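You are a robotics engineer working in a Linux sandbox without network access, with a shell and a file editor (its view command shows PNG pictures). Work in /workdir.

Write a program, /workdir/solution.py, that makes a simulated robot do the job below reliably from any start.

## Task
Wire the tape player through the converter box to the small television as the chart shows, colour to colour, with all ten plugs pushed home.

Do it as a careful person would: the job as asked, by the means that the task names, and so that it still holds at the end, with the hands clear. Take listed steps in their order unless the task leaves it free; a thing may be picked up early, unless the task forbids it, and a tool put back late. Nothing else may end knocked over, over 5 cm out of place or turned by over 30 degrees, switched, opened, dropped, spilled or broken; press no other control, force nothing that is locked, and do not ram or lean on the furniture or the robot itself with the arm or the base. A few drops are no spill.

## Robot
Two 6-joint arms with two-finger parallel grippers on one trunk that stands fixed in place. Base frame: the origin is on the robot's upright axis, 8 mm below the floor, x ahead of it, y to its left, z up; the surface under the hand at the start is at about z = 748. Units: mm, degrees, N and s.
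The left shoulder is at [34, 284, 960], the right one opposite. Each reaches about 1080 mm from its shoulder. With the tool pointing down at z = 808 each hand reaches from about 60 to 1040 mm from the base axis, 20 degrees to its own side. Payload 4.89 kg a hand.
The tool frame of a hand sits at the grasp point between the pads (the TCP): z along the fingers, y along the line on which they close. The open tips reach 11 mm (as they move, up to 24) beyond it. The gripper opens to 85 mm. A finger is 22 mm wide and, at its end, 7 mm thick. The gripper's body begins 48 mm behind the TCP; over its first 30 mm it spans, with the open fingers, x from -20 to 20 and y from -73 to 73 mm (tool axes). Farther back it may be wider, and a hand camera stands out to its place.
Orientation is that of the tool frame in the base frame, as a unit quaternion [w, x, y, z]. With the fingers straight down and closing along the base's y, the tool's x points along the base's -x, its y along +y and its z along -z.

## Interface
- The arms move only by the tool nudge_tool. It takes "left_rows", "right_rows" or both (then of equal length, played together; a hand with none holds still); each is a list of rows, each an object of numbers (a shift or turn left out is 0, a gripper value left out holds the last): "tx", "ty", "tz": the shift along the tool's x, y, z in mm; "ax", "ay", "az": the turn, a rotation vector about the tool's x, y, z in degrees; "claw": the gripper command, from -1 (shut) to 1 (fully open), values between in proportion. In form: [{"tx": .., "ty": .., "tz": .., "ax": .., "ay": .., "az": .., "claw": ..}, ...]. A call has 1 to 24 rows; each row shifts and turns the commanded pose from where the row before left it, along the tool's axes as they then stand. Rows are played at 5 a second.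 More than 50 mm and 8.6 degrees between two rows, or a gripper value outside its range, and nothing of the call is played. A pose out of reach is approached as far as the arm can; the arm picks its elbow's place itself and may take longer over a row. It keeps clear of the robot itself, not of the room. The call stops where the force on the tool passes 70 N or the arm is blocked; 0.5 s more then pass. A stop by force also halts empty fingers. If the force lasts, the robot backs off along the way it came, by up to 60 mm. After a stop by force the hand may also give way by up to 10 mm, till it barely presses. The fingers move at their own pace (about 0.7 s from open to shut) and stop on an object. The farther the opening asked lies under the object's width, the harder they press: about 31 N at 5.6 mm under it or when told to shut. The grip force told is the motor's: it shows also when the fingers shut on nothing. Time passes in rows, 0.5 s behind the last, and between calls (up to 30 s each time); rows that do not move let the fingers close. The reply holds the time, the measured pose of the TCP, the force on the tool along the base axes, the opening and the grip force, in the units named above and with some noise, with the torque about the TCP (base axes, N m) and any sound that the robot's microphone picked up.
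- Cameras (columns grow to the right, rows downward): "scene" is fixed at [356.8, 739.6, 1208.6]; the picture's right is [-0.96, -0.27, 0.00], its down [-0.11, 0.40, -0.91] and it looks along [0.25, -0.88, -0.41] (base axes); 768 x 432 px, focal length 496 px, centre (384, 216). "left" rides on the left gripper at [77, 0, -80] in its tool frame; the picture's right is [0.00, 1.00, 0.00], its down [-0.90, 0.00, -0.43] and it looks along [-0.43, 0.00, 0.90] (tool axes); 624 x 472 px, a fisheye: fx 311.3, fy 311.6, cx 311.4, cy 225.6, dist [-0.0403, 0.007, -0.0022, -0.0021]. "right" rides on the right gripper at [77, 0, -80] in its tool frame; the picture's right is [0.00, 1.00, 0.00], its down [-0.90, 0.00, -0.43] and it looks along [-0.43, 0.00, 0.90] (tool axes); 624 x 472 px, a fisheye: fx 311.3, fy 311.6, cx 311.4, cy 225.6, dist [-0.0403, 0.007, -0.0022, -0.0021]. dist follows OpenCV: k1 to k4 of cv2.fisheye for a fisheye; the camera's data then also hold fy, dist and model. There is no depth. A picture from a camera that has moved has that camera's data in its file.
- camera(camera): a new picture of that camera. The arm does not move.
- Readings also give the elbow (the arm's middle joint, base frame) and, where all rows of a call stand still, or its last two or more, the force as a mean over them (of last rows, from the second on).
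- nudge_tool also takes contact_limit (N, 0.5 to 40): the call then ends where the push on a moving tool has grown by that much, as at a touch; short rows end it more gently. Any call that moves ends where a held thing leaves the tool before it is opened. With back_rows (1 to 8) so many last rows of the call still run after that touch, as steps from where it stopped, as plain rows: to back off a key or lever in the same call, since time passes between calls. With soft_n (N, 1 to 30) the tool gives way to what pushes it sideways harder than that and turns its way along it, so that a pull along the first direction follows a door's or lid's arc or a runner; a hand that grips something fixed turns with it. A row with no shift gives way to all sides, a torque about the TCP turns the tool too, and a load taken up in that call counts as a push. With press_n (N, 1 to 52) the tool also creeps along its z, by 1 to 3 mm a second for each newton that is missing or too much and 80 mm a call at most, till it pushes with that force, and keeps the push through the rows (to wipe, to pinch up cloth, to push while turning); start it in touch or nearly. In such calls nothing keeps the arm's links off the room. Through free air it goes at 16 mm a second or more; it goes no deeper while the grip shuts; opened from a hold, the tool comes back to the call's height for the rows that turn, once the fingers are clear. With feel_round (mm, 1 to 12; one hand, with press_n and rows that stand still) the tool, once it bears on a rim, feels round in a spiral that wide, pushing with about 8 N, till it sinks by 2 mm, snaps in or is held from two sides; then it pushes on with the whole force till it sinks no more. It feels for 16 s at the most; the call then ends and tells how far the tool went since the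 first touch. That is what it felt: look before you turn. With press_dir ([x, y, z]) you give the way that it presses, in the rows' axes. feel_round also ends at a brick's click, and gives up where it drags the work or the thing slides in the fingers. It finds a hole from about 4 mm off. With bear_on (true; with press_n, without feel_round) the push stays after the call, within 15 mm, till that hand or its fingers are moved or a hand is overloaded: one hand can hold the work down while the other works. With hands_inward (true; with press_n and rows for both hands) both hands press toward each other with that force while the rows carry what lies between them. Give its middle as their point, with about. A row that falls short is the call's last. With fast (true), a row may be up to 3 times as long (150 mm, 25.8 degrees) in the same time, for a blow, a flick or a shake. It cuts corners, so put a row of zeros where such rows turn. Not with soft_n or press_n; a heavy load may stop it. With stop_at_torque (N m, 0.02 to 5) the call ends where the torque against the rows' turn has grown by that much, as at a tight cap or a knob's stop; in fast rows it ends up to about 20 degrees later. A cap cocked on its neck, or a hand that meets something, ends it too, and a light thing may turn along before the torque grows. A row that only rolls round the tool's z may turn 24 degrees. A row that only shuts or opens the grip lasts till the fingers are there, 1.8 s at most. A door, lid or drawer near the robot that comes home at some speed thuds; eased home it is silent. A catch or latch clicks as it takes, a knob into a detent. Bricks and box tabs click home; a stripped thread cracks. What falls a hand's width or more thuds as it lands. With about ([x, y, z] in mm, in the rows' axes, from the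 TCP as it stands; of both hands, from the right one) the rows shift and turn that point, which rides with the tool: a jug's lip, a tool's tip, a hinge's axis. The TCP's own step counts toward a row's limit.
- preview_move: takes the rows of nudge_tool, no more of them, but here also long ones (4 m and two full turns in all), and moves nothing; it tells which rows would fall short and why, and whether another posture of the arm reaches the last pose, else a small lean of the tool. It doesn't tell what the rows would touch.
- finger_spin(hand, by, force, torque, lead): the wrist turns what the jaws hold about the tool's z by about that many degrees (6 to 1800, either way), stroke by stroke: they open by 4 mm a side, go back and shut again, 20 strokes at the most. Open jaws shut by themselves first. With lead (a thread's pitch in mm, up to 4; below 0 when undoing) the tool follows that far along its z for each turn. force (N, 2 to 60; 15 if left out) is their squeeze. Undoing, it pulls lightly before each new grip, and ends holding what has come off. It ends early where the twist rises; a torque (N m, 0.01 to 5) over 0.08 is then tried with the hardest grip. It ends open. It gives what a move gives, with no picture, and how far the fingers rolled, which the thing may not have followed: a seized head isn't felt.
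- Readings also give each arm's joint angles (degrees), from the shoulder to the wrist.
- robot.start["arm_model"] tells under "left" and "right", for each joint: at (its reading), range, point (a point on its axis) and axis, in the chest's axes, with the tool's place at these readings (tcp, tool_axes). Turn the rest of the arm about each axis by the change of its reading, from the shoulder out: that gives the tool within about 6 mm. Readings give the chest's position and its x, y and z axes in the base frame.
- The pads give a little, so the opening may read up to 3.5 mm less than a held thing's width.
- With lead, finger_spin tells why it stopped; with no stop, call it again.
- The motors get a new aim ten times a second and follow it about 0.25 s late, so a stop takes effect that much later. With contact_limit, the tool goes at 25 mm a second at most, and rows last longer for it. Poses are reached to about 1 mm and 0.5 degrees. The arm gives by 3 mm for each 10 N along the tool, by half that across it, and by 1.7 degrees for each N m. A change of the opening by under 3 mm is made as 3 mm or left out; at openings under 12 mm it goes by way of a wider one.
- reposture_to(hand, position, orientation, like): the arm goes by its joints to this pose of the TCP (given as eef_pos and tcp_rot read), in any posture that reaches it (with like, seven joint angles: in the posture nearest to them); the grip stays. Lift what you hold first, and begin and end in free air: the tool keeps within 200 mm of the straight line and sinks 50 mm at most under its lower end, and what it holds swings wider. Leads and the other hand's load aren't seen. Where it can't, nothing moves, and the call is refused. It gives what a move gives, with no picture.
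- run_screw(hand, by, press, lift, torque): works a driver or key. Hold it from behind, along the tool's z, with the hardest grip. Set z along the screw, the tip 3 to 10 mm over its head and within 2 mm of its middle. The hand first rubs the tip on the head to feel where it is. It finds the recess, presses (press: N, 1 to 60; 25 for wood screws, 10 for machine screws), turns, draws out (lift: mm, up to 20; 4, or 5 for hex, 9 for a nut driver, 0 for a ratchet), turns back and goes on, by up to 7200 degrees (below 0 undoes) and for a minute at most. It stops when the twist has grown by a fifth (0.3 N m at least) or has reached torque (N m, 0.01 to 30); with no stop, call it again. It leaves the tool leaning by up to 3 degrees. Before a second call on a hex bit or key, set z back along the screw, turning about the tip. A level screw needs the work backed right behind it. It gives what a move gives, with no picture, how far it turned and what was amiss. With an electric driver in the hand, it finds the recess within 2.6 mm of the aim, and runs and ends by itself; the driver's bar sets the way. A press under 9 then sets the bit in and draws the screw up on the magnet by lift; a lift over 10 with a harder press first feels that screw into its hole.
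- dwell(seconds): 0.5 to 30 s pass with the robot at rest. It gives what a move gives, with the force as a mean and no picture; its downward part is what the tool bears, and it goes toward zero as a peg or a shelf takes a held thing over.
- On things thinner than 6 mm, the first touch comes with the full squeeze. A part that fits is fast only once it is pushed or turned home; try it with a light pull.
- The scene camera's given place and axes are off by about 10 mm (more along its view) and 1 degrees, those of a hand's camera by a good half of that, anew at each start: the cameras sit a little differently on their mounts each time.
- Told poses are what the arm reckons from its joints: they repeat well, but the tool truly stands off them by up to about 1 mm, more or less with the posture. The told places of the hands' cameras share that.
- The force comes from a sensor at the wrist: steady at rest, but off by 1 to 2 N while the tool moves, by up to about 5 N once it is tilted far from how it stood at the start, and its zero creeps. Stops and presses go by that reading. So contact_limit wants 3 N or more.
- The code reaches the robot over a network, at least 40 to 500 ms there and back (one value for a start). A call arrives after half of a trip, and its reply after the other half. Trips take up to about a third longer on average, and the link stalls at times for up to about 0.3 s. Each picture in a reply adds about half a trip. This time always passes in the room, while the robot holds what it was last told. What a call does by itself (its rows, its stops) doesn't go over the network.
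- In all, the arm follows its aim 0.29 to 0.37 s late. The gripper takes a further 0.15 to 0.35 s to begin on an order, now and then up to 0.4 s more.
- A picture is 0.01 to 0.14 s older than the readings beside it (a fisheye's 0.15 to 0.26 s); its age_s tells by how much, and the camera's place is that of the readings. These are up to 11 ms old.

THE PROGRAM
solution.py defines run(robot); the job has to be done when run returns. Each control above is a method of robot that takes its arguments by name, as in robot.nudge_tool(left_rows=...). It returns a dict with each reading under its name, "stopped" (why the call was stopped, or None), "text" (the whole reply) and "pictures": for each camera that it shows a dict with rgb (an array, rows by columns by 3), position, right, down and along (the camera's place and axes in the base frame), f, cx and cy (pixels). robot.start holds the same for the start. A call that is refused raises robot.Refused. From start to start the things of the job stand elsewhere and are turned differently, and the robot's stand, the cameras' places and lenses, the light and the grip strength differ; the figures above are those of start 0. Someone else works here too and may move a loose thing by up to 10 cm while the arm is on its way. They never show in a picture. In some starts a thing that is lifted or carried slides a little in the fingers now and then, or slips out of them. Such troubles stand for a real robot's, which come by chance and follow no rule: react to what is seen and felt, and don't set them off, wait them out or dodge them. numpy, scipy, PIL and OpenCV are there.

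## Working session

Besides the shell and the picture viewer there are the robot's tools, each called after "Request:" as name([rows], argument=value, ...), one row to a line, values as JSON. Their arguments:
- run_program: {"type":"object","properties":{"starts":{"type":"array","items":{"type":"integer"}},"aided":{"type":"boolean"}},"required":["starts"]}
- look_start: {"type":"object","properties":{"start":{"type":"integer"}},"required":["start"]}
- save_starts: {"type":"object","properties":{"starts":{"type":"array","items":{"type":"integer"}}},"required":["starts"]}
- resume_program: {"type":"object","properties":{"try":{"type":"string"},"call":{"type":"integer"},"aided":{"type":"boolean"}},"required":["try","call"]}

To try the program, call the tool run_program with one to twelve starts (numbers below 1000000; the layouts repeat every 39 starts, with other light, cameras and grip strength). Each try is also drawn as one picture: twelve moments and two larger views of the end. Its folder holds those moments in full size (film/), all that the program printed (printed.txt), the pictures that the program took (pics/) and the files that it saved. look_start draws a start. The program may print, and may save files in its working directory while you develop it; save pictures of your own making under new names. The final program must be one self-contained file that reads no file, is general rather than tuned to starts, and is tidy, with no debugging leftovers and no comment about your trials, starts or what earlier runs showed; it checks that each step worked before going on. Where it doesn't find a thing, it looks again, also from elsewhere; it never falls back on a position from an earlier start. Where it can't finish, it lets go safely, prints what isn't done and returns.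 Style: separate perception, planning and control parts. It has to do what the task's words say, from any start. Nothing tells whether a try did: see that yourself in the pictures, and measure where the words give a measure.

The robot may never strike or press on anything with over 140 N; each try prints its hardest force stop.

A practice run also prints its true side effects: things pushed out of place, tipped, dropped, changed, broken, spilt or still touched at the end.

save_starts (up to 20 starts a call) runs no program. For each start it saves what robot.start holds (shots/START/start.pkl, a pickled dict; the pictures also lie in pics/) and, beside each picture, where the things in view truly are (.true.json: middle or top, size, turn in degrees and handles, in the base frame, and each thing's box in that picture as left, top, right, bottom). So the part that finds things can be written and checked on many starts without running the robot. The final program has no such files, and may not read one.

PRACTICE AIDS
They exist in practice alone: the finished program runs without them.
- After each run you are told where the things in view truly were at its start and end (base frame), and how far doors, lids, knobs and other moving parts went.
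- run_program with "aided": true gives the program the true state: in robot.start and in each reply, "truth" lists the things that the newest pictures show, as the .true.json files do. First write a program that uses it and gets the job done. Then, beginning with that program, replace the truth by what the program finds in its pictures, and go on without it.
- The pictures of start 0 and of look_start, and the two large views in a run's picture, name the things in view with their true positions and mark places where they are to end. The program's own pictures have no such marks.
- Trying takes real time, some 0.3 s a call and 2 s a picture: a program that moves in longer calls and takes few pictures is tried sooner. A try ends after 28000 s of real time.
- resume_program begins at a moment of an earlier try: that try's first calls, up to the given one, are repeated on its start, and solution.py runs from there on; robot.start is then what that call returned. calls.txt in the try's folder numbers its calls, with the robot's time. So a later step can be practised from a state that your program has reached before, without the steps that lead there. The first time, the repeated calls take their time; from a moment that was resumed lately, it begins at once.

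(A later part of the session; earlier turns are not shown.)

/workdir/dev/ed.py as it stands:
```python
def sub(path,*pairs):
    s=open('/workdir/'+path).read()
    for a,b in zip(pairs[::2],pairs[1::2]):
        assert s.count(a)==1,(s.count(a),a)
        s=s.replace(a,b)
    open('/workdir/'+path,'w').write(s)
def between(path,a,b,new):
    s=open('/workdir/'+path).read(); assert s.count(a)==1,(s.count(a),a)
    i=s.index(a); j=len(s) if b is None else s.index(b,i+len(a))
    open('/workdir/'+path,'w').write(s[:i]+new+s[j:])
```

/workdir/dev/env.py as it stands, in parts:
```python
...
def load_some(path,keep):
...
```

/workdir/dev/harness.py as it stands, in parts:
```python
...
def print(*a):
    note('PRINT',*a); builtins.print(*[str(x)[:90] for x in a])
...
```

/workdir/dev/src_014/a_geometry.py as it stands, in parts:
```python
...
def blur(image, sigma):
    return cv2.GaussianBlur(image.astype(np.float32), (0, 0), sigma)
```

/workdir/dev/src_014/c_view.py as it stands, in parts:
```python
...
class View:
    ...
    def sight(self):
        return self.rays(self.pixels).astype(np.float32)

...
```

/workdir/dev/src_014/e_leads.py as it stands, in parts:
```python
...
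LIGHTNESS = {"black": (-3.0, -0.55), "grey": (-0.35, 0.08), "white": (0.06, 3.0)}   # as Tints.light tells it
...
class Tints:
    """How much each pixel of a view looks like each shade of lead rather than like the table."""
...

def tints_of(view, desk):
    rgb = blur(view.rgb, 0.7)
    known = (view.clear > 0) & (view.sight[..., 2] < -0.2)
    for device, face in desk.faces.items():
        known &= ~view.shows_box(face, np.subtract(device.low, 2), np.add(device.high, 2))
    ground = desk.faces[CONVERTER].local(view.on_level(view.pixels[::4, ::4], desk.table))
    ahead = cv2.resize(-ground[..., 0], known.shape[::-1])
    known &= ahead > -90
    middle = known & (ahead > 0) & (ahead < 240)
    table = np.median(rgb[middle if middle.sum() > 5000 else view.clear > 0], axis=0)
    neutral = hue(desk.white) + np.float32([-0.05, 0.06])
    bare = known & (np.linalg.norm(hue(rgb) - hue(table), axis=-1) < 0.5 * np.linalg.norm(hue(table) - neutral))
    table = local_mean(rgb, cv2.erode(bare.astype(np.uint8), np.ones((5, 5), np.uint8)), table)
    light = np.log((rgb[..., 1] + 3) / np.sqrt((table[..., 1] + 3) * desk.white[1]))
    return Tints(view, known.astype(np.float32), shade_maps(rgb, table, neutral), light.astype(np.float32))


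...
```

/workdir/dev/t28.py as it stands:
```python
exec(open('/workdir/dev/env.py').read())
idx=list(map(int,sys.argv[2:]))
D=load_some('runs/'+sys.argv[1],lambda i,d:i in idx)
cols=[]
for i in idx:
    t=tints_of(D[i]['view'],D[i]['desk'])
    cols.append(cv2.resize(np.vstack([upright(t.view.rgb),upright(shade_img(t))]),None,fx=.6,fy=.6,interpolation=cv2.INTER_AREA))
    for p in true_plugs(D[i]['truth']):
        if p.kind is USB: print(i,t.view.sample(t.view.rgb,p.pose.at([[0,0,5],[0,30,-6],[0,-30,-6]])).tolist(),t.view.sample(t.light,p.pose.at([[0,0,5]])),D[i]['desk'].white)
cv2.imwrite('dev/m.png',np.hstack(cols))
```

View /workdir/dev/m.png

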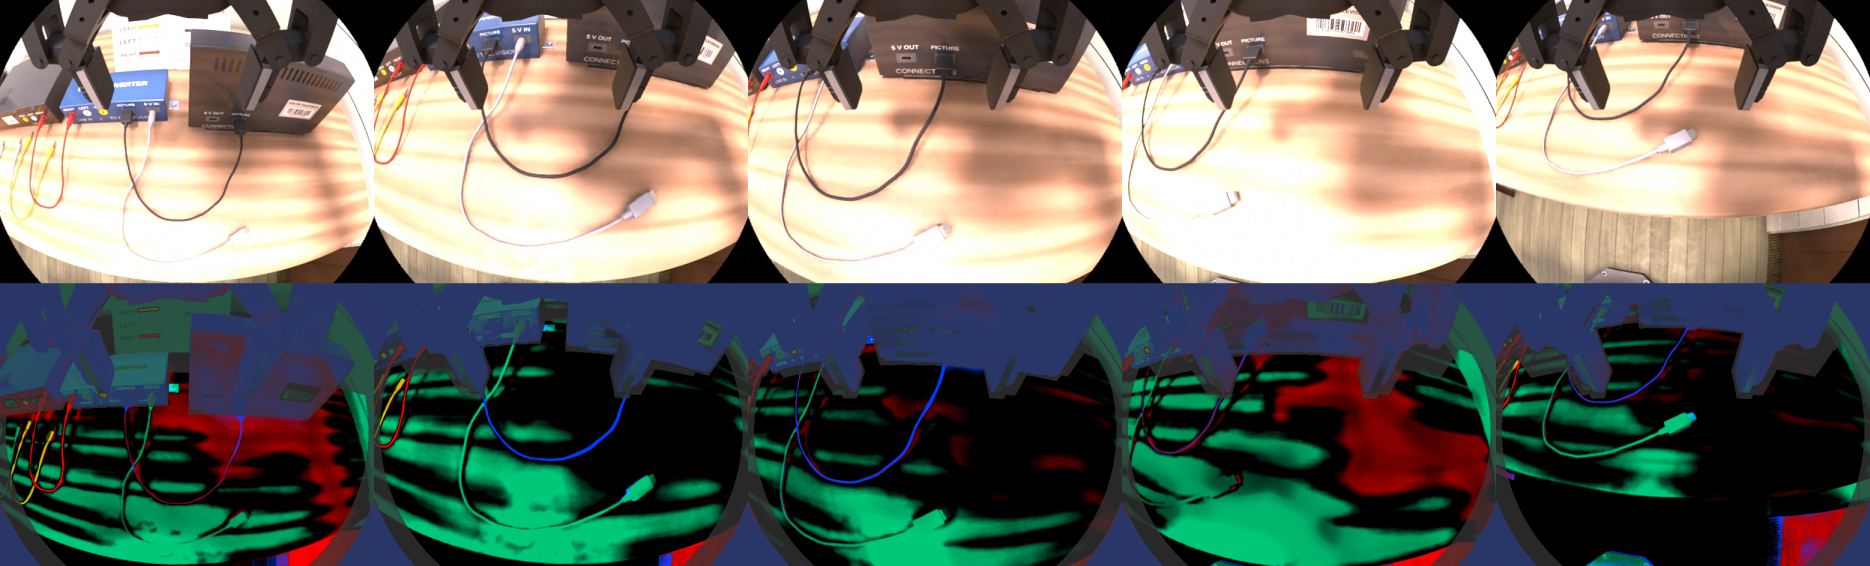

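```bash
cd /workdir && python - <<'EOF'
exec(open('dev/ed.py').read())
sub('src/e_leads.py','''def tints_of(view, desk):''','''def without_glare(rgb, table):
    """The picture with the table's colour restored where it is clipped, and a mask of what is beyond repair."""
    glare = cv2.blur(np.float32(rgb[..., 0] > 250), (101, 101)) > 0.3
    restored = rgb[..., 2:] * table / max(table[2], 1)
    blank = glare & (rgb[..., 2] > 249)
    warm = glare & ~blank & (rgb[..., 1] > np.minimum((restored[..., 1] + rgb[..., 2]) / 2, 250))
    return (np.where(warm[..., None] & (rgb > 250), np.maximum(rgb, restored), rgb),
            cv2.morphologyEx(np.uint8(blank), cv2.MORPH_OPEN, np.ones((9, 61), np.uint8)) > 0)


def tints_of(view, desk):''','''    middle = known & (ahead > 0) & (ahead < 240)
    table = np.median(rgb[middle if middle.sum() > 5000 else view.clear > 0], axis=0)
''','''    middle = known & (ahead > 0) & (ahead < 240) & (rgb[..., 0] < 250)
    table = np.median(rgb[middle if middle.sum() > 3000 else view.clear > 0], axis=0)
    rgb, blank = without_glare(rgb, table)
    known &= ~blank
''')
EOF
python dev/t28.py 015_start27 88 93 94 95 96; cat dev/t20.py; python dev/t20.py grey 015_start27 | cut -c1-230;  python dev/t20.py white 015_start27 | cut -c1-230; python dev/t14.py 015_start27 | cut -c1-200
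```

```text
88 [[255, 255, 255], [255, 255, 218], [255, 255, 225]] [-0.01] [255.  254.  253.5]
93 [[206, 188, 200], [177, 127, 101], [255, 224, 179]] [-0.11] [255.  254.  253.5]
94 [[255, 255, 255], [255, 253, 214], [254, 254, 249]] [0.02] [255.  254.  253.5]
95 [[255, 255, 255], [255, 255, 239], [255, 255, 255]] [-0.04] [255.  254.  253.5]
96 [[254, 243, 253], [209, 148, 121], [254, 230, 186]] [0.12] [255.  254.  253.5]
# close looks for one colour: score of the fit that starts from the truth, and what loose_plugs gives
exec(open('/workdir/dev/t13.py').read().split("if __name__")[0])
col=sys.argv[1]
for run in sys.argv[2:]:
    D=load('/workdir/runs/'+run);out=[]
    for l in open(f'/workdir/runs/{run}/log.txt'):
        if '=====' in l: so=[s for s in SOCKETS if str(s) in l][0]
        if '] close' in l and so.colour==col and len(out)<3:
            n=int(re.search(r'v(\d+)\]',l)[1]); ds=D[n-4:n]; desk=ds[0]['desk']
            T=true_plugs(ds[-1]['truth']); c=ds[-1]['view'].tool.p+(15,0,-105)
            g=min([t for t in T if t.colour==so.colour],key=lambda t:np.linalg.norm(t.pose.p-c))
            tints=[tints_of(d['view'],desk) for d in ds]
            f=loose_plugs(tints,desk,so.colour,[so.kind],g.pose.raised_to(desk.table+6).p,(70,70),[g.moved(2,1,az=4)])
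            out.append(re.sub(' +',' ',str(n)+str([err(p,T) for p in f])))
    print(run[2:],*out)
5_start27 83['barrel s0.72 [-0.9 0.1 -0. ] 0 -1'] 97['usb s0.89 [-0.7 0.7 1.1] 0 -2'] 110['usb s0.84 [-0.3 0.7 1.8] 3 -2', 'usb s0.76 FALSE']
5_start27 183['phono s0.95 [-0.6 0. -0.4] 1 -1'] 195['phono s0.91 [-1.4 0.3 0.3] -1 -0']
015_start27 17 grey barrel s0.91 WRONG white [-71. 368.] | grey barrel s0.80 WRONG white [-68. 258.] | white phono s0.77 WRONG grey [-169. -204.]
015_start27 29 grey barrel s0.90 WRONG white [-72. 368.] | grey barrel s0.82 WRONG white [-67. 258.]
015_start27 42 grey barrel s0.84 FALSE[-163. 1.] | grey usb s0.78 FALSE[-201. 10.] | grey barrel s0.78 FALSE[-167. -132.] | white phono s0.77 WRONG grey [-169. -204.]
015_start27 58 grey barrel s0.81 FALSE[-164. 1.] | white phono s0.85 WRONG grey [-171. -205.]
015_start27 74 MISS grey[5. 1.] | MISS grey[-60. -86.]
015_start27 88 MISS grey[-58. -88.]usb s0.73 [-0.9 0.9 0.8] -2 -1
015_start27 99 MISS grey[ -96. -147.]usb s0.75 [-0.9 1.4 0.8] -3 -0
015_start27 112 MISS grey[-22. -29.]usb s0.74 [-1. 1.3 0.8] -2 -1
015_start27 125 grey usb s0.75 FALSE[-200. 24.] | MISS grey[-63. -92.]usb s0.79 [-0.5 0.1 0.8] -2 -0 | white phono s0.80 FALSE[-164. 1.]
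015_start27 137 white phono s0.84 WRONG grey [-142. -298.] | white phono s0.78 FALSE[-164. 3.]
015_start27 29 48.75587844848633
```

View /workdir/dev/m.png

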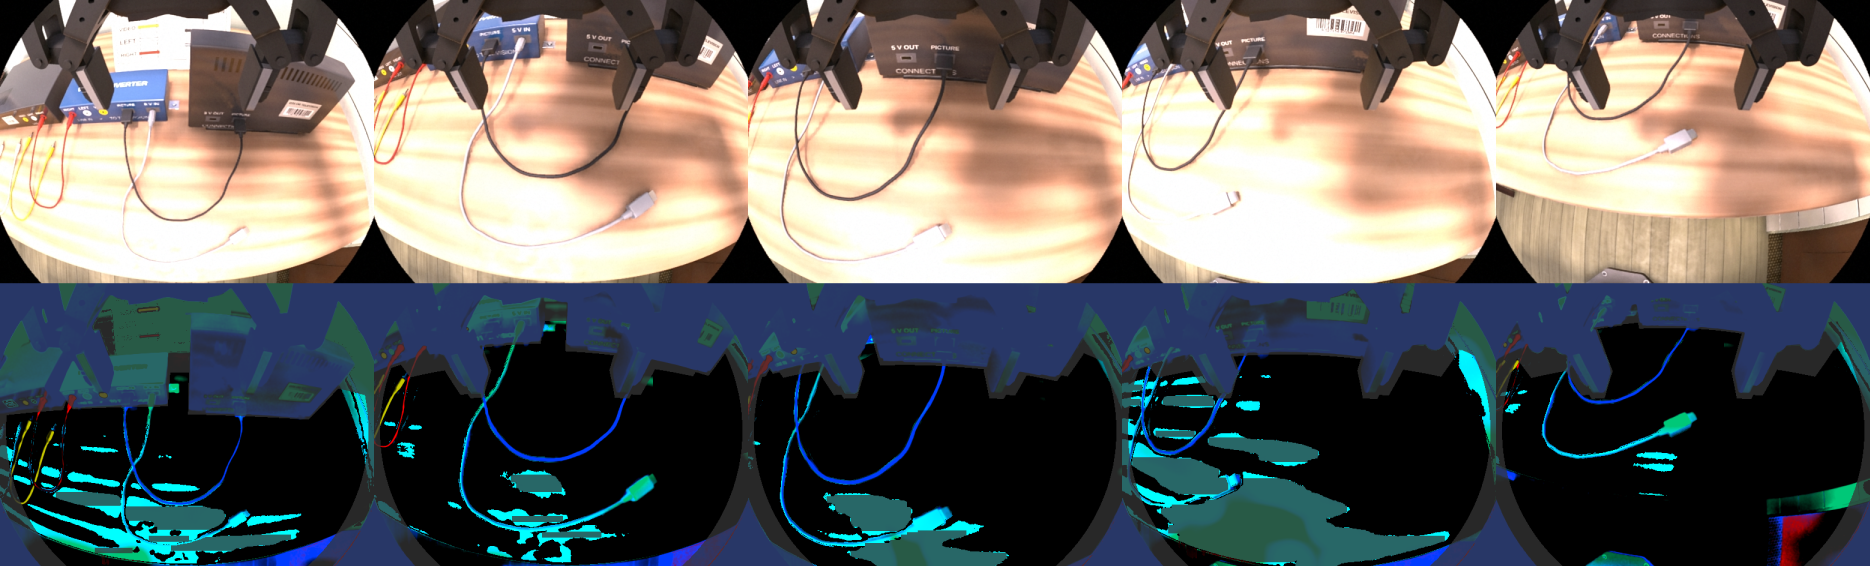

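```bash
cd /workdir && python - <<'EOF'
exec(open('dev/ed.py').read())
between('src/e_leads.py','def without_glare','def tints_of','''def without_glare(rgb, table):
    """The picture with the table's hue restored where it is overexposed, and a mask of the blank stretches."""
    glare = cv2.blur(np.float32(rgb[..., 0] > 250), (101, 101)) > 0.3
    restored = rgb[..., 2:] * table / max(table[2], 1)
    blank = glare & (rgb[..., 2] > 251)
    warm = glare & ~blank & (rgb[..., 1] > np.minimum((restored[..., 1] + rgb[..., 2]) / 2, 250))
    rgb = np.where(warm[..., None] & (rgb > 250), np.maximum(rgb, restored), rgb)
    stretches = cv2.dilate(cv2.erode(np.uint8(blank), np.ones((5, 55))), np.ones((15, 85)))
    return rgb / np.maximum(rgb[..., :1] / 255, 1), blank & (stretches > 0)


''')
EOF
grep -n -A3 "return rgb /" src/e_leads.py; python dev/t28.py 015_start27 74 79 80 81 82 >/dev/null; python dev/t20.py grey 015_start27 | cut -c1-230;  python dev/t20.py white 015_start27 | cut -c1-230; python dev/t20.py yellow 015_start27 | cut -c1-230; python dev/t20.py black 015_start27 | cut -c1-230; python dev/t14.py 015_start27 | cut -c1-200
```

```text
59:    return rgb / np.maximum(rgb[..., :1] / 255, 1), blank & (stretches > 0)
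60-
61-
62-def tints_of(view, desk):
5_start27 83['barrel s0.64 [-1.4 0.1 0.5] -0 1'] 97['usb s0.86 [-0.6 0.7 1. ] -0 -1'] 110['usb s0.81 [-0. 0.4 2.6] 3 -1', 'usb s0.64 FALSE']
5_start27 183['phono s0.95 [-0.6 0. -0.4] 1 -1'] 195['phono s0.90 [-1.4 0.3 0.3] -1 0']
5_start27 157['phono s0.94 [-1.3 -0.4 -0.2] 0 -0'] 169['phono s0.94 [-1.4 -1. -0. ] -0 -0']
5_start27 53['hdmi s0.96 [ 0.4 -0.8 0.2] -0 1'] 69['hdmi s0.90 [ 0.5 -1.2 0.3] 0 3']
015_start27 17 grey barrel s0.91 WRONG white [-71. 368.] | grey barrel s0.80 WRONG white [-68. 258.] | white phono s0.77 WRONG grey [-169. -204.]
015_start27 29 grey barrel s0.90 WRONG white [-72. 368.] | grey barrel s0.82 WRONG white [-67. 258.]
015_start27 42 MISS grey[7. 2.]barrel s0.70 [-2.4 0.2 -0.3] 0 1 | white phono s0.85 FALSE[-163. 3.] | white phono s0.80 WRONG grey [-169. -204.]
015_start27 58 MISS grey[4. 1.]barrel s0.70 [-2.9 -0. -0.2] 1 -1 | MISS grey[-60. -85.]usb s0.79 [-1.3 0.8 0.8] -1 -1 | white phono s0.83 FALSE[-164. 2.] | white phono s0.77 WRONG grey [-172. -204.]
015_start27 74 MISS grey[5. 1.] | MISS grey[-60. -86.] | white phono s0.79 FALSE[-252. -14.]
015_start27 88 MISS grey[-58. -88.]usb s0.63 [-0.7 1.1 0.8] -2 -0 | white phono s0.76 FALSE[-163. -4.]
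015_start27 99 MISS grey[ -96. -147.]usb s0.69 [-0.9 0.6 0.8] -3 1
015_start27 112 MISS grey[-22. -29.]usb s0.73 [-0.7 1.5 0.8] -3 -1
015_start27 125 MISS grey[-63. -92.]usb s0.71 [-0.6 0.1 0.8] -2 0 | white phono s0.82 FALSE[-164. 1.]
015_start27 137 white phono s0.80 WRONG grey [-142. -297.]
015_start27 29 44.1537606716156
```

View /workdir/dev/m.png

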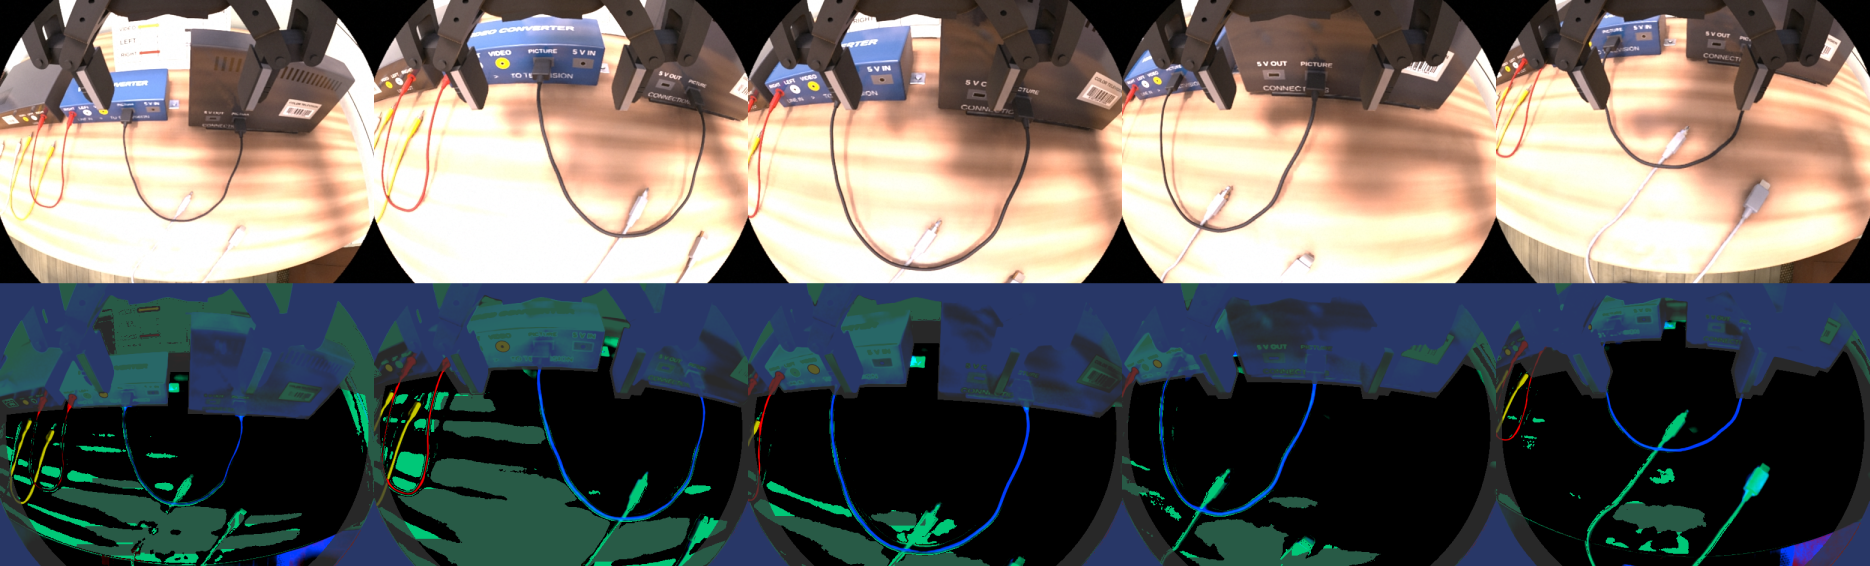

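```bash
cd /workdir && python - <<'EOF'
exec(open('dev/ed.py').read())
sub('src/e_leads.py','def without_glare(rgb, table):','def without_glare(rgb, glare, table):',
'''    glare = cv2.blur(np.float32(rgb[..., 0] > 250), (101, 101)) > 0.3
''','',
'''    rgb, blank = without_glare(rgb, table)
''','''    glare = cv2.blur(np.float32(rgb[..., 0] > 250), (101, 101)) > 0.3
    rgb, blank = without_glare(rgb, glare, table)
''','''    return Tints(view, known''','''    light[glare] = np.minimum(light[glare], LIGHTNESS["grey"][1])   # overexposed grey is as light as white
    return Tints(view, known''')
EOF
python dev/t20.py grey 015_start27 | cut -c1-230;  python dev/t20.py white 015_start27 | cut -c1-230; python dev/t14.py 015_start27 | cut -c1-200
cat > dev/t29.py <<'EOF'
exec(open('/workdir/dev/env.py').read())
out=[]
for run in sorted(glob.glob('runs/01[345]_*')):
    D=load_some(run,lambda i,d:d['tag'] in('inspect','examine') and i%2)
    g=[int(((cv2.blur(np.float32(blur(d['rgb'],.7)[...,0]>250),(101,101))>0.3)&(d['view'].sight[...,2]<-0.6)).sum()) for d in D.values()]
    if max(g): out.append((run[5:],[(i,x) for i,x in zip(D,g) if x][-3:]))
print(out)
EOF
python dev/t29.py
```

```text
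5_start27 83['barrel s0.74 [-1.4 0.1 0.5] -0 1'] 97['usb s0.91 [-0.6 0.7 1. ] -0 -1'] 110['usb s0.85 [-0. 0.4 2.6] 3 -1', 'usb s0.68 FALSE']
5_start27 183['phono s0.95 [-0.6 0. -0.4] 1 -1'] 195['phono s0.90 [-1.4 0.3 0.3] -1 0']
015_start27 17 grey barrel s0.91 WRONG white [-71. 368.] | grey barrel s0.80 WRONG white [-68. 258.] | white phono s0.77 WRONG grey [-169. -204.]
015_start27 29 grey barrel s0.90 WRONG white [-72. 368.] | grey barrel s0.82 WRONG white [-67. 258.]
015_start27 42 grey barrel s0.76 FALSE[-168. -132.] | grey barrel s0.76 FALSE[-163. 2.] | MISS grey[7. 2.]barrel s0.80 [-2.4 0.2 -0.3] 0 1 | white phono s0.85 FALSE[-163. 3.] | white phono s0.80 WRONG
015_start27 58 grey barrel s0.83 FALSE[-164. 2.] | white phono s0.82 FALSE[-164. 2.]
015_start27 74 grey barrel s0.78 FALSE[-252. -14.] | MISS grey[5. 1.]barrel s0.72 [-1.2 -0.2 -0.2] -1 -1 | MISS grey[-60. -86.] | white phono s0.78 FALSE[-252. -14.]
015_start27 88 grey usb s0.76 FALSE[-164. 1.] | MISS grey[-58. -88.]usb s0.68 [-0.7 1.1 0.8] -2 -0 | white phono s0.76 FALSE[-163. -4.]
015_start27 99 grey usb s0.79 FALSE[-159. 81.] | MISS grey[ -96. -147.]usb s0.74 [-0.9 0.6 0.8] -3 1
015_start27 112 MISS grey[-22. -29.]usb s0.78 [-0.7 1.5 0.8] -3 -1
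015_start27 125 MISS grey[-63. -92.]usb s0.76 [-0.6 0.1 0.8] -2 0 | white phono s0.82 FALSE[-164. 1.]
015_start27 137 white phono s0.80 WRONG grey [-142. -297.]
015_start27 29 41.96297740936279
[('014_start11', [(23, 3805), (35, 1490), (165, 20469)]), ('014_start4', [(57, 9014), (91, 473)]), ('015_start27', [(185, 55151), (191, 76109), (197, 56274)]), ('015_start42', [(285, 17593), (287, 2556), (291, 380)]), ('015_start56', [(275, 9324), (277, 40385), (281, 38316)])]
```

```bash
cd /workdir && ls && wc -l src/*.py && cat src/f_planning.py
```

```text
build.py
dev
pics
runs
shots
solution.py
src
start0
  130 src/a_geometry.py
  142 src/b_things.py
   81 src/c_view.py
  189 src/d_devices.py
  257 src/e_leads.py
  313 src/f_planning.py
  223 src/g_control.py
  309 src/h_job.py
 1644 total
# ====================================================================== planning

CAMERA = np.array([77.0, 0.0, -80.0])       # in the tool's frame
SHOULDER = {"left": np.array([60.0, 420.0, 960.0]), "right": np.array([60.0, -420.0, 960.0])}
FULL_STRETCH = 806.0
PARKED = {"left": Pose(np.array([430.0, 500.0, 1060.0]), tool_axes(0, 0)),
          "right": Pose(np.array([430.0, -470.0, 1060.0]), tool_axes(0, 0))}
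CARRY_HEIGHT = 72.0     # over the table: above the cords that leave the sockets


def arm_joints(hand, tool):
    """Where the elbow and the three joints of the wrist are with the tool here."""
    outer = tool.at([0, 0, -242]) - SHOULDER[hand]
    side = -134.0 if hand == "left" else 127.0
    bearing = yaw_of(outer) - np.degrees(np.arcsin(side / max(np.hypot(*outer[:2]), 150)))
    across = heading(bearing)[:, 1]
    middle = outer - 100 * unit(np.cross(tool.R[:, 2], across))
    inner = middle - side * across
    elbow = inner / 2 + np.sqrt(max(408 ** 2 - inner @ inner / 4, 0)) * unit(np.cross(inner, across))
    return SHOULDER[hand] + np.array([elbow, inner, middle, outer])


def spare_reach(hand, tool):
    """How much farther the arm could stretch with the tool here."""
    return FULL_STRETCH - np.linalg.norm(arm_joints(hand, tool)[1] - SHOULDER[hand])


def spare_turn(tool):
    """How much farther the wrist could turn a tool that points down."""
    return 130 - abs(yaw_of(-tool.R[:, 0]))


def arm_balls(hand, tool):
    """Centres and radii of balls that enclose the forearm and the wrist."""
    elbow, inner, middle, _ = arm_joints(hand, tool)
    return np.c_[np.r_[np.linspace(elbow, inner, 8), [middle]], [45] * 7 + [62] * 2]


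def hand_balls(tool, opening):
    """Centres and radii of balls that enclose the gripper, its camera and the wrist."""
    half = opening / 2
    balls = [(0, 0, -92, 45), (0, 0, -140, 45), (0, 0, -190, 48), (0, 0, -242, 65), (83, 0, -93, 27)]
    for side in (-1, 1):
        balls += [(0, side * (half + 2), 14, 12), (0, side * (half + 7), -8, 15),
                  (0, side * (half / 2 + 25), -35, 22), (0, side * 45, -62, 24)]
    balls = np.array(balls, float)
    return np.c_[tool.at(balls[:, :3]), balls[:, 3]]


def free_room(desk, balls):
    return np.min(desk.room(balls[:, :3]) - balls[:, 3])


def gap_between(balls, others):
    return np.min(np.linalg.norm(balls[:, None, :3] - others[:, :3], axis=-1) - balls[:, 3:] - others[:, 3])


def clearance(desk, tool, opening):
    """How far the hand stays from the devices, and its camera from the table."""
    return min(free_room(desk, hand_balls(tool, opening)), tool.at(CAMERA)[2] - desk.table - 25)


def route(desk, start, goal, opening):
    """A way to goal that swings back toward the robot as far as the devices make it."""
    needed = min(clearance(desk, start, opening), clearance(desk, goal, opening), 12) - 1
    for back in range(0, 200, 25):
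        way = [between(start, goal, share).shifted([-back, 0, 0]) for share in (0.2, 0.8) if back] + [goal]
        if all(clearance(desk, between(a, b, share), opening) >= needed
               for a, b in zip([start] + way, way) for share in np.linspace(0.1, 1, 10)):
            break
    return way


def feasible(hand, desk, tool):
    """A pose for looking near this one that the open hand can reach and that touches nothing."""
    for _ in range(60):
        if spare_reach(hand, tool) < 10:
            tool = tool.shifted(10 * unit((SHOULDER[hand] - tool.p) * (1, 1, 0)))
        elif clearance(desk, tool, FULL_OPENING) < 12:
            tool = tool.shifted([-6, 0, 2])
    return tool


def viewpoint(target, distance, yaw, tilt, roll=0.0):
    """The tool's pose from which the camera sees a target clear of the fingers."""
    axes = tool_axes(yaw, tilt, roll)
    return Pose(target - axes @ (CAMERA + distance * turn([0, -20, 0])[:, 2]), axes)


def calibration_poses(desk):
    middle = desk.faces[CONVERTER].at([0, 85, 0])
    return [viewpoint(middle + (0, y, 0), *rest) for y, *rest in (
        (0, 230, 0, 10), (0, 230, 35, 25), (0, 210, 0, 40, 25), (-90, 170, 0, 40),
        (90, 170, 0, 40), (0, 210, 0, 40, -25), (0, 230, -35, 25))]


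def socket_poses(mouth):
    return [viewpoint(mouth.p, 180, mouth.yaw, 38).moved(y=side) for side in (45, -45)]


def overview_poses(desk, lead, attempt):
    """Poses over the table, from the lead's own sockets outward. Later attempts look from other places."""
    face = desk.faces[CONVERTER]
    x, y = ((-135, 0), (-135, 0), (-100, 60), (-170, -60))[attempt % 4]
    y += np.mean([face.local(desk.mouth(socket).p)[1] for socket in lead])
    return [Pose(face.at([x, y + side, 200]), tool_axes(face.yaw, 0)) for side in (0, -170, 170, -340, 340)]


def plug_poses(plug):
    """Poses from which the camera looks down on a plug from all sides."""
    return [Pose(plug.pose.p + (x, y, 105), tool_axes(0, 0)) for x, y in ((60, 90), (90, 0), (60, -90), (-15, 0))]


def check_poses(mouth):
    """Poses from which the camera sees a plug in its socket against the table."""
    return [Pose(mouth.at([0, y, 130]), tool_axes(mouth.yaw, 0)) for y in (50, -50)]


def usual_tilt(socket):
    """The hand leans back farther at the television, to leave room for the hand that steadies it."""
    return 30.0 if socket.device is TELEVISION else 14.0


def tool_at(mouth, held, depth):
    """The tool's pose that puts the tip of the held plug this deep into a socket."""
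    return mouth.moved(x=depth - held.kind.nose) @ held.pose.inv()


def plan_pusher(hand, desk, socket, plug):
    """The tool's pose with the fingers' front corners against the back of the plug in a socket.

    At a loose device the hand leans out of the way of the hand that steadies it.
    """
    mouth = desk.mouth(socket).moved(ax=-20 * (socket.device is PLAYER))
    back = plug.pose.at([-plug.kind.rear, 0, -0.5])
    leans = [mouth.R @ tool_axes(0, tilt) for tilt in ((30, 36, 42) if socket.device.loose else (14, 20, 26))]
    return max((Pose(back - axes @ (-FINGER_WIDTH / 2, 0, FINGER_TIP), axes) for axes in leans),
               key=lambda tool: min(spare_reach(hand, tool), 30))


def fingers_at(place, tilt, lowest):
    """The tool's pose with the finger tips around a level place and their lowest corner at this height."""
    axes = tool_axes(place.yaw, tilt)
    tips = place.raised_to(lowest + FINGER_WIDTH / 2 * abs(np.sin(np.radians(tilt)))).p
    return Pose(tips - FINGER_TIP * axes[:, 2], axes)


def as_held(plug, tool):
    """The plug in the tool's frame once the fingers have shut on it and lined it up."""
    pose = tool.inv() @ Pose(plug.pose.p, heading(plug.pose.yaw, plug.pose.pitch))
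    return replace(plug, pose=Pose(pose.p * (1, 0, 1), pose.R))


@dataclass(frozen=True, eq=False)
class Grasp:
    tool: Pose
    opening: float
    snags: int                  # how much clutter the fingers would come down on or around
    cost: float
    entry: np.ndarray = None    # where beside the plug they come down, to sweep cords off it


def snags(points, tool, opening):
    """Which points the fingers meet or enclose as they come down along their length."""
    q = tool.local(points)
    return ((abs(q[:, 0]) < FINGER_WIDTH / 2 + 1.5) & (q[:, 2] < FINGER_TIP)
            & (abs(q[:, 1]) < opening / 2 + FINGER_THICKNESS + 0.5))


def drawn_back(tool, rise):
    """The tool drawn back along its fingers until it is this much higher."""
    return tool.moved(z=rise / tool.R[2, 2])


def sweep_entry(desk, raised, tool):
    """The offset at which shut fingers get past raised cords best, and what they meet there."""
    offsets = [length * heading(yaw)[:, 0] for length in (12, 20, 30, 40) for yaw in range(0, 360, 30)]
    counts = [snags(raised, tool.shifted(offset), 8).sum() for offset in offsets]
    for i in np.argsort(counts, kind="stable"):
        if all(clearance(desk, drawn_back(tool, rise).shifted(offsets[i]), 0) > 0 for rise in (15, 35)):
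            return offsets[i], counts[i]
    return None, len(raised)


def approaches(hand, desk, tool, width, clutter):
    """The ways in which the fingers can come down around a thing of this width."""
    room = min(clearance(desk, drawn_back(tool, rise), width + 8) for rise in (0, 20, 40))
    if min(room, spare_reach(hand, tool), spare_turn(tool)) < 0:
        return
    clutter = clutter[np.linalg.norm(tool.local(clutter)[:, :2], axis=1) < 60]
    high = clutter[:, 2] > tool.at([FINGER_WIDTH / 2, 0, FINGER_TIP])[2] + 13
    for slack, shift in ((16, 0), (10, 0), (6, 0), (10, 3), (10, -3)):
        opening, at = width + slack, tool.moved(y=shift)
        entry, met = None, snags(clutter[high], at, opening).sum()
        if met > 3:
            entry, met = sweep_entry(desk, clutter[high], at)
        met += snags(clutter[~high], at, opening).sum()
        yield Grasp(at, opening, met, met - slack / 3 + abs(shift) + 8 * (entry is not None), entry)


def plan_grasp(hand, desk, plug, socket, clutter):
    """Grasps of a plug with which this hand can also push it into the socket, the best first."""
    options = []
    for extra, along, rise in itertools.product((0, -6, 6, -12, 12, 18), (-1, -5, 3), (1.0, 4.0)):
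        tilt = np.clip(usual_tilt(socket) + plug.pose.pitch + extra, 0, 36)
        lowest = max(plug.pose.p[2] - PLUG_HEIGHT / 2 - 2, desk.table + rise)
        tool = fingers_at(plug.pose.levelled().moved(x=along), tilt, lowest)
        seated = tool_at(desk.mouth(socket), as_held(plug, tool), plug.kind.home)
        if spare_reach(hand, seated) < 6 or clearance(desk, seated, plug.kind.width) < -2:
            continue
        overlap = plug.pose.p[2] + 4.5 * plug.kind.flat - lowest
        bearing = overlap / np.tan(np.radians(max(tilt - plug.pose.pitch, 8)))
        cost = abs(extra) / 2 + abs(along + 1) + 3 * rise + 2 * max(14 - bearing, 0)
        options += [replace(g, cost=g.cost + cost) for g in approaches(hand, desk, tool, plug.kind.width, clutter)]
    return sorted(options, key=lambda grasp: grasp.cost)


def plan_cord_grasp(hand, desk, cord, clutter):
    """Grasps of a cord near its plug, the best first."""
    options = []
    for i, flip, tilt in itertools.product(range(3, len(cord) - 2, 2), (0, 180), (3, 15, 27)):
        place = Pose(cord[i], heading(yaw_of(cord[i - 2] - cord[i + 2]) + flip))
        if abs(place.yaw) < 110:
            tool = fingers_at(place, tilt, max(place.p[2] - 8, desk.table))
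            options += [replace(g, cost=g.cost + i + tilt / 4) for g in approaches(hand, desk, tool, CORD, clutter)]
    return sorted(options, key=lambda grasp: grasp.cost)


def loop_slack(desk, tool):
    """How far each wired lead would be from taut if it ran around the fingers."""
    return np.array([LEAD_LENGTH - 70 - sum(distance(tool.moved(z=FINGER_TIP), desk.mouth(s)) for s in lead)
                     for lead in LEADS if desk.filled.issuperset(lead)])


def plan_haul(hand, desk, plug, socket, tool, clutter):
    """Where a tool that holds the plug's cord should go for the plug to lie free and face its socket."""
    mouth, inside = desk.mouth(socket), loop_slack(desk, tool) > 0

    def cost(place):
        goal = place @ plug.pose.levelled().inv() @ tool
        crowd = np.all(abs(place.local(clutter)[:, :2]) < (30, 22), axis=1).sum()
        margins = (spare_reach(hand, goal) - 15, spare_turn(goal), clearance(desk, goal, CORD) - 15,
                   mouth.local(goal.p)[0] + 230, distance(place, plug.pose) - 35, *loop_slack(desk, goal)[inside])
        detour = distance(place, plug.pose) + distance(place, mouth) + abs(wrap(place.yaw - mouth.yaw))
        return crowd / 4 - 10 * np.minimum(margins, 0).sum() + detour / 10

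    places = [mouth.moved(x, y, az=yaw).raised_to(plug.pose.p[2])
              for x, y, yaw in cloud([-100, -130, -160], np.arange(-200, 201, 20), [-60, -30, 0, 30, 60])]
    return min(places, key=cost) @ plug.pose.levelled().inv() @ tool


def choose_hand(desks, plug, socket):
    """The hand that best reaches both the plug and the socket; a loose device's own side comes first."""
    def merit(hand):
        grasps = plan_grasp(hand, desks[hand], plug, socket, np.zeros((0, 3)))
        at_plug = spare_reach(hand, fingers_at(plug.pose.levelled(), 10, desks[hand].table))
        if not grasps:
            return at_plug - 1000
        seated = tool_at(desks[hand].mouth(socket), as_held(plug, grasps[0].tool), 0)
        own_side = socket.device is (PLAYER if hand == "left" else TELEVISION)
        return min(at_plug, spare_reach(hand, seated)) + 500 * own_side

    return max(HANDS, key=merit)


def nearer_hand(desk, socket):
    if socket.device.loose:
        return "left" if socket.device is PLAYER else "right"
    return "left" if desk.mouth(socket).p[1] > 0 else "right"


def choose_end(desk, plugs, sockets):
    """Which plug of a lead goes into which socket next, or None if none of the plugs will do.

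    The left plug takes the left socket, so that the cord doesn't cross itself. The end that
    moves away from the other goes first, so that the cord doesn't come to lie on the other plug.
    """
    def likely(plug, socket):
        return plug.score - distance(plug.pose, desk.mouth(socket)) / 3000

    pairs = [(a, b) for a, b in itertools.permutations(plugs, 2)
             if [a.kind, b.kind] == [s.kind for s in sockets] and min(a.score, b.score) > 0.7
             and distance(a.pose, b.pose) < LEAD_LENGTH and (a.kind is not b.kind or a.pose.p[1] > b.pose.p[1])]
    if pairs:
        pair = max(pairs, key=lambda pair: sum(map(likely, pair, sockets)) - distance(*(p.pose for p in pair)) / 2000)
        end = max((0, 1), key=lambda i: (1 - 2 * i) * (desk.mouth(sockets[i]).p - pair[1 - i].pose.p)[1])
        return pair[end], sockets[end]
    singles = [(plug, socket) for plug in plugs for socket in sockets if plug.kind is socket.kind]
    return max(singles, key=lambda single: likely(*single), default=None)


def plan_brace(hand, desk, socket, other_tools):
    """Poses in which the shut fingers of this hand bear down on the socket's device, the best first."""
    device, face = socket.device, desk.faces[socket.device]
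    others = np.vstack([np.r_[hand_balls(tool, 30), arm_balls(OTHER[hand], tool)] for tool in other_tools])
    side = 1 if hand == "left" else -1
    options = []
    for x, y, tilt, swing, spin in cloud([18, 30, 60], np.linspace(device.low[1] + 14, device.high[1] - 14, 14),
                                         [25, 40, 52, 62, 70], [-35, -26, -18, -10, 0], [-175, -140, -100]):
        spot = face.at([x, y, device.high[2]])
        axes = tool_axes(yaw_of(spot - SHOULDER[hand]) + side * swing, tilt) @ turn([0, 0, side * spin])
        tool = Pose(spot + 9 * UP - FINGER_TIP * axes[:, 2], axes)
        spare = spare_reach(hand, tool)
        if spare < -10 or x > device.high[0] - 20:
            continue
        balls = np.r_[hand_balls(tool, 0), arm_balls(hand, tool)]
        gap = min(gap_between(balls, others), free_room(desk, balls[balls[:, 3] > 25]) + 5)
        if gap > 0:
            margins = min(gap, 50) + 2 * min(gap, 15) + 2 * min(spare, 20) + min(x, 30)
            options.append((abs(y - socket.y) + tilt / 3 - margins, tool))
    return [tool for _, tool in sorted(options, key=lambda option: option[0])]
```

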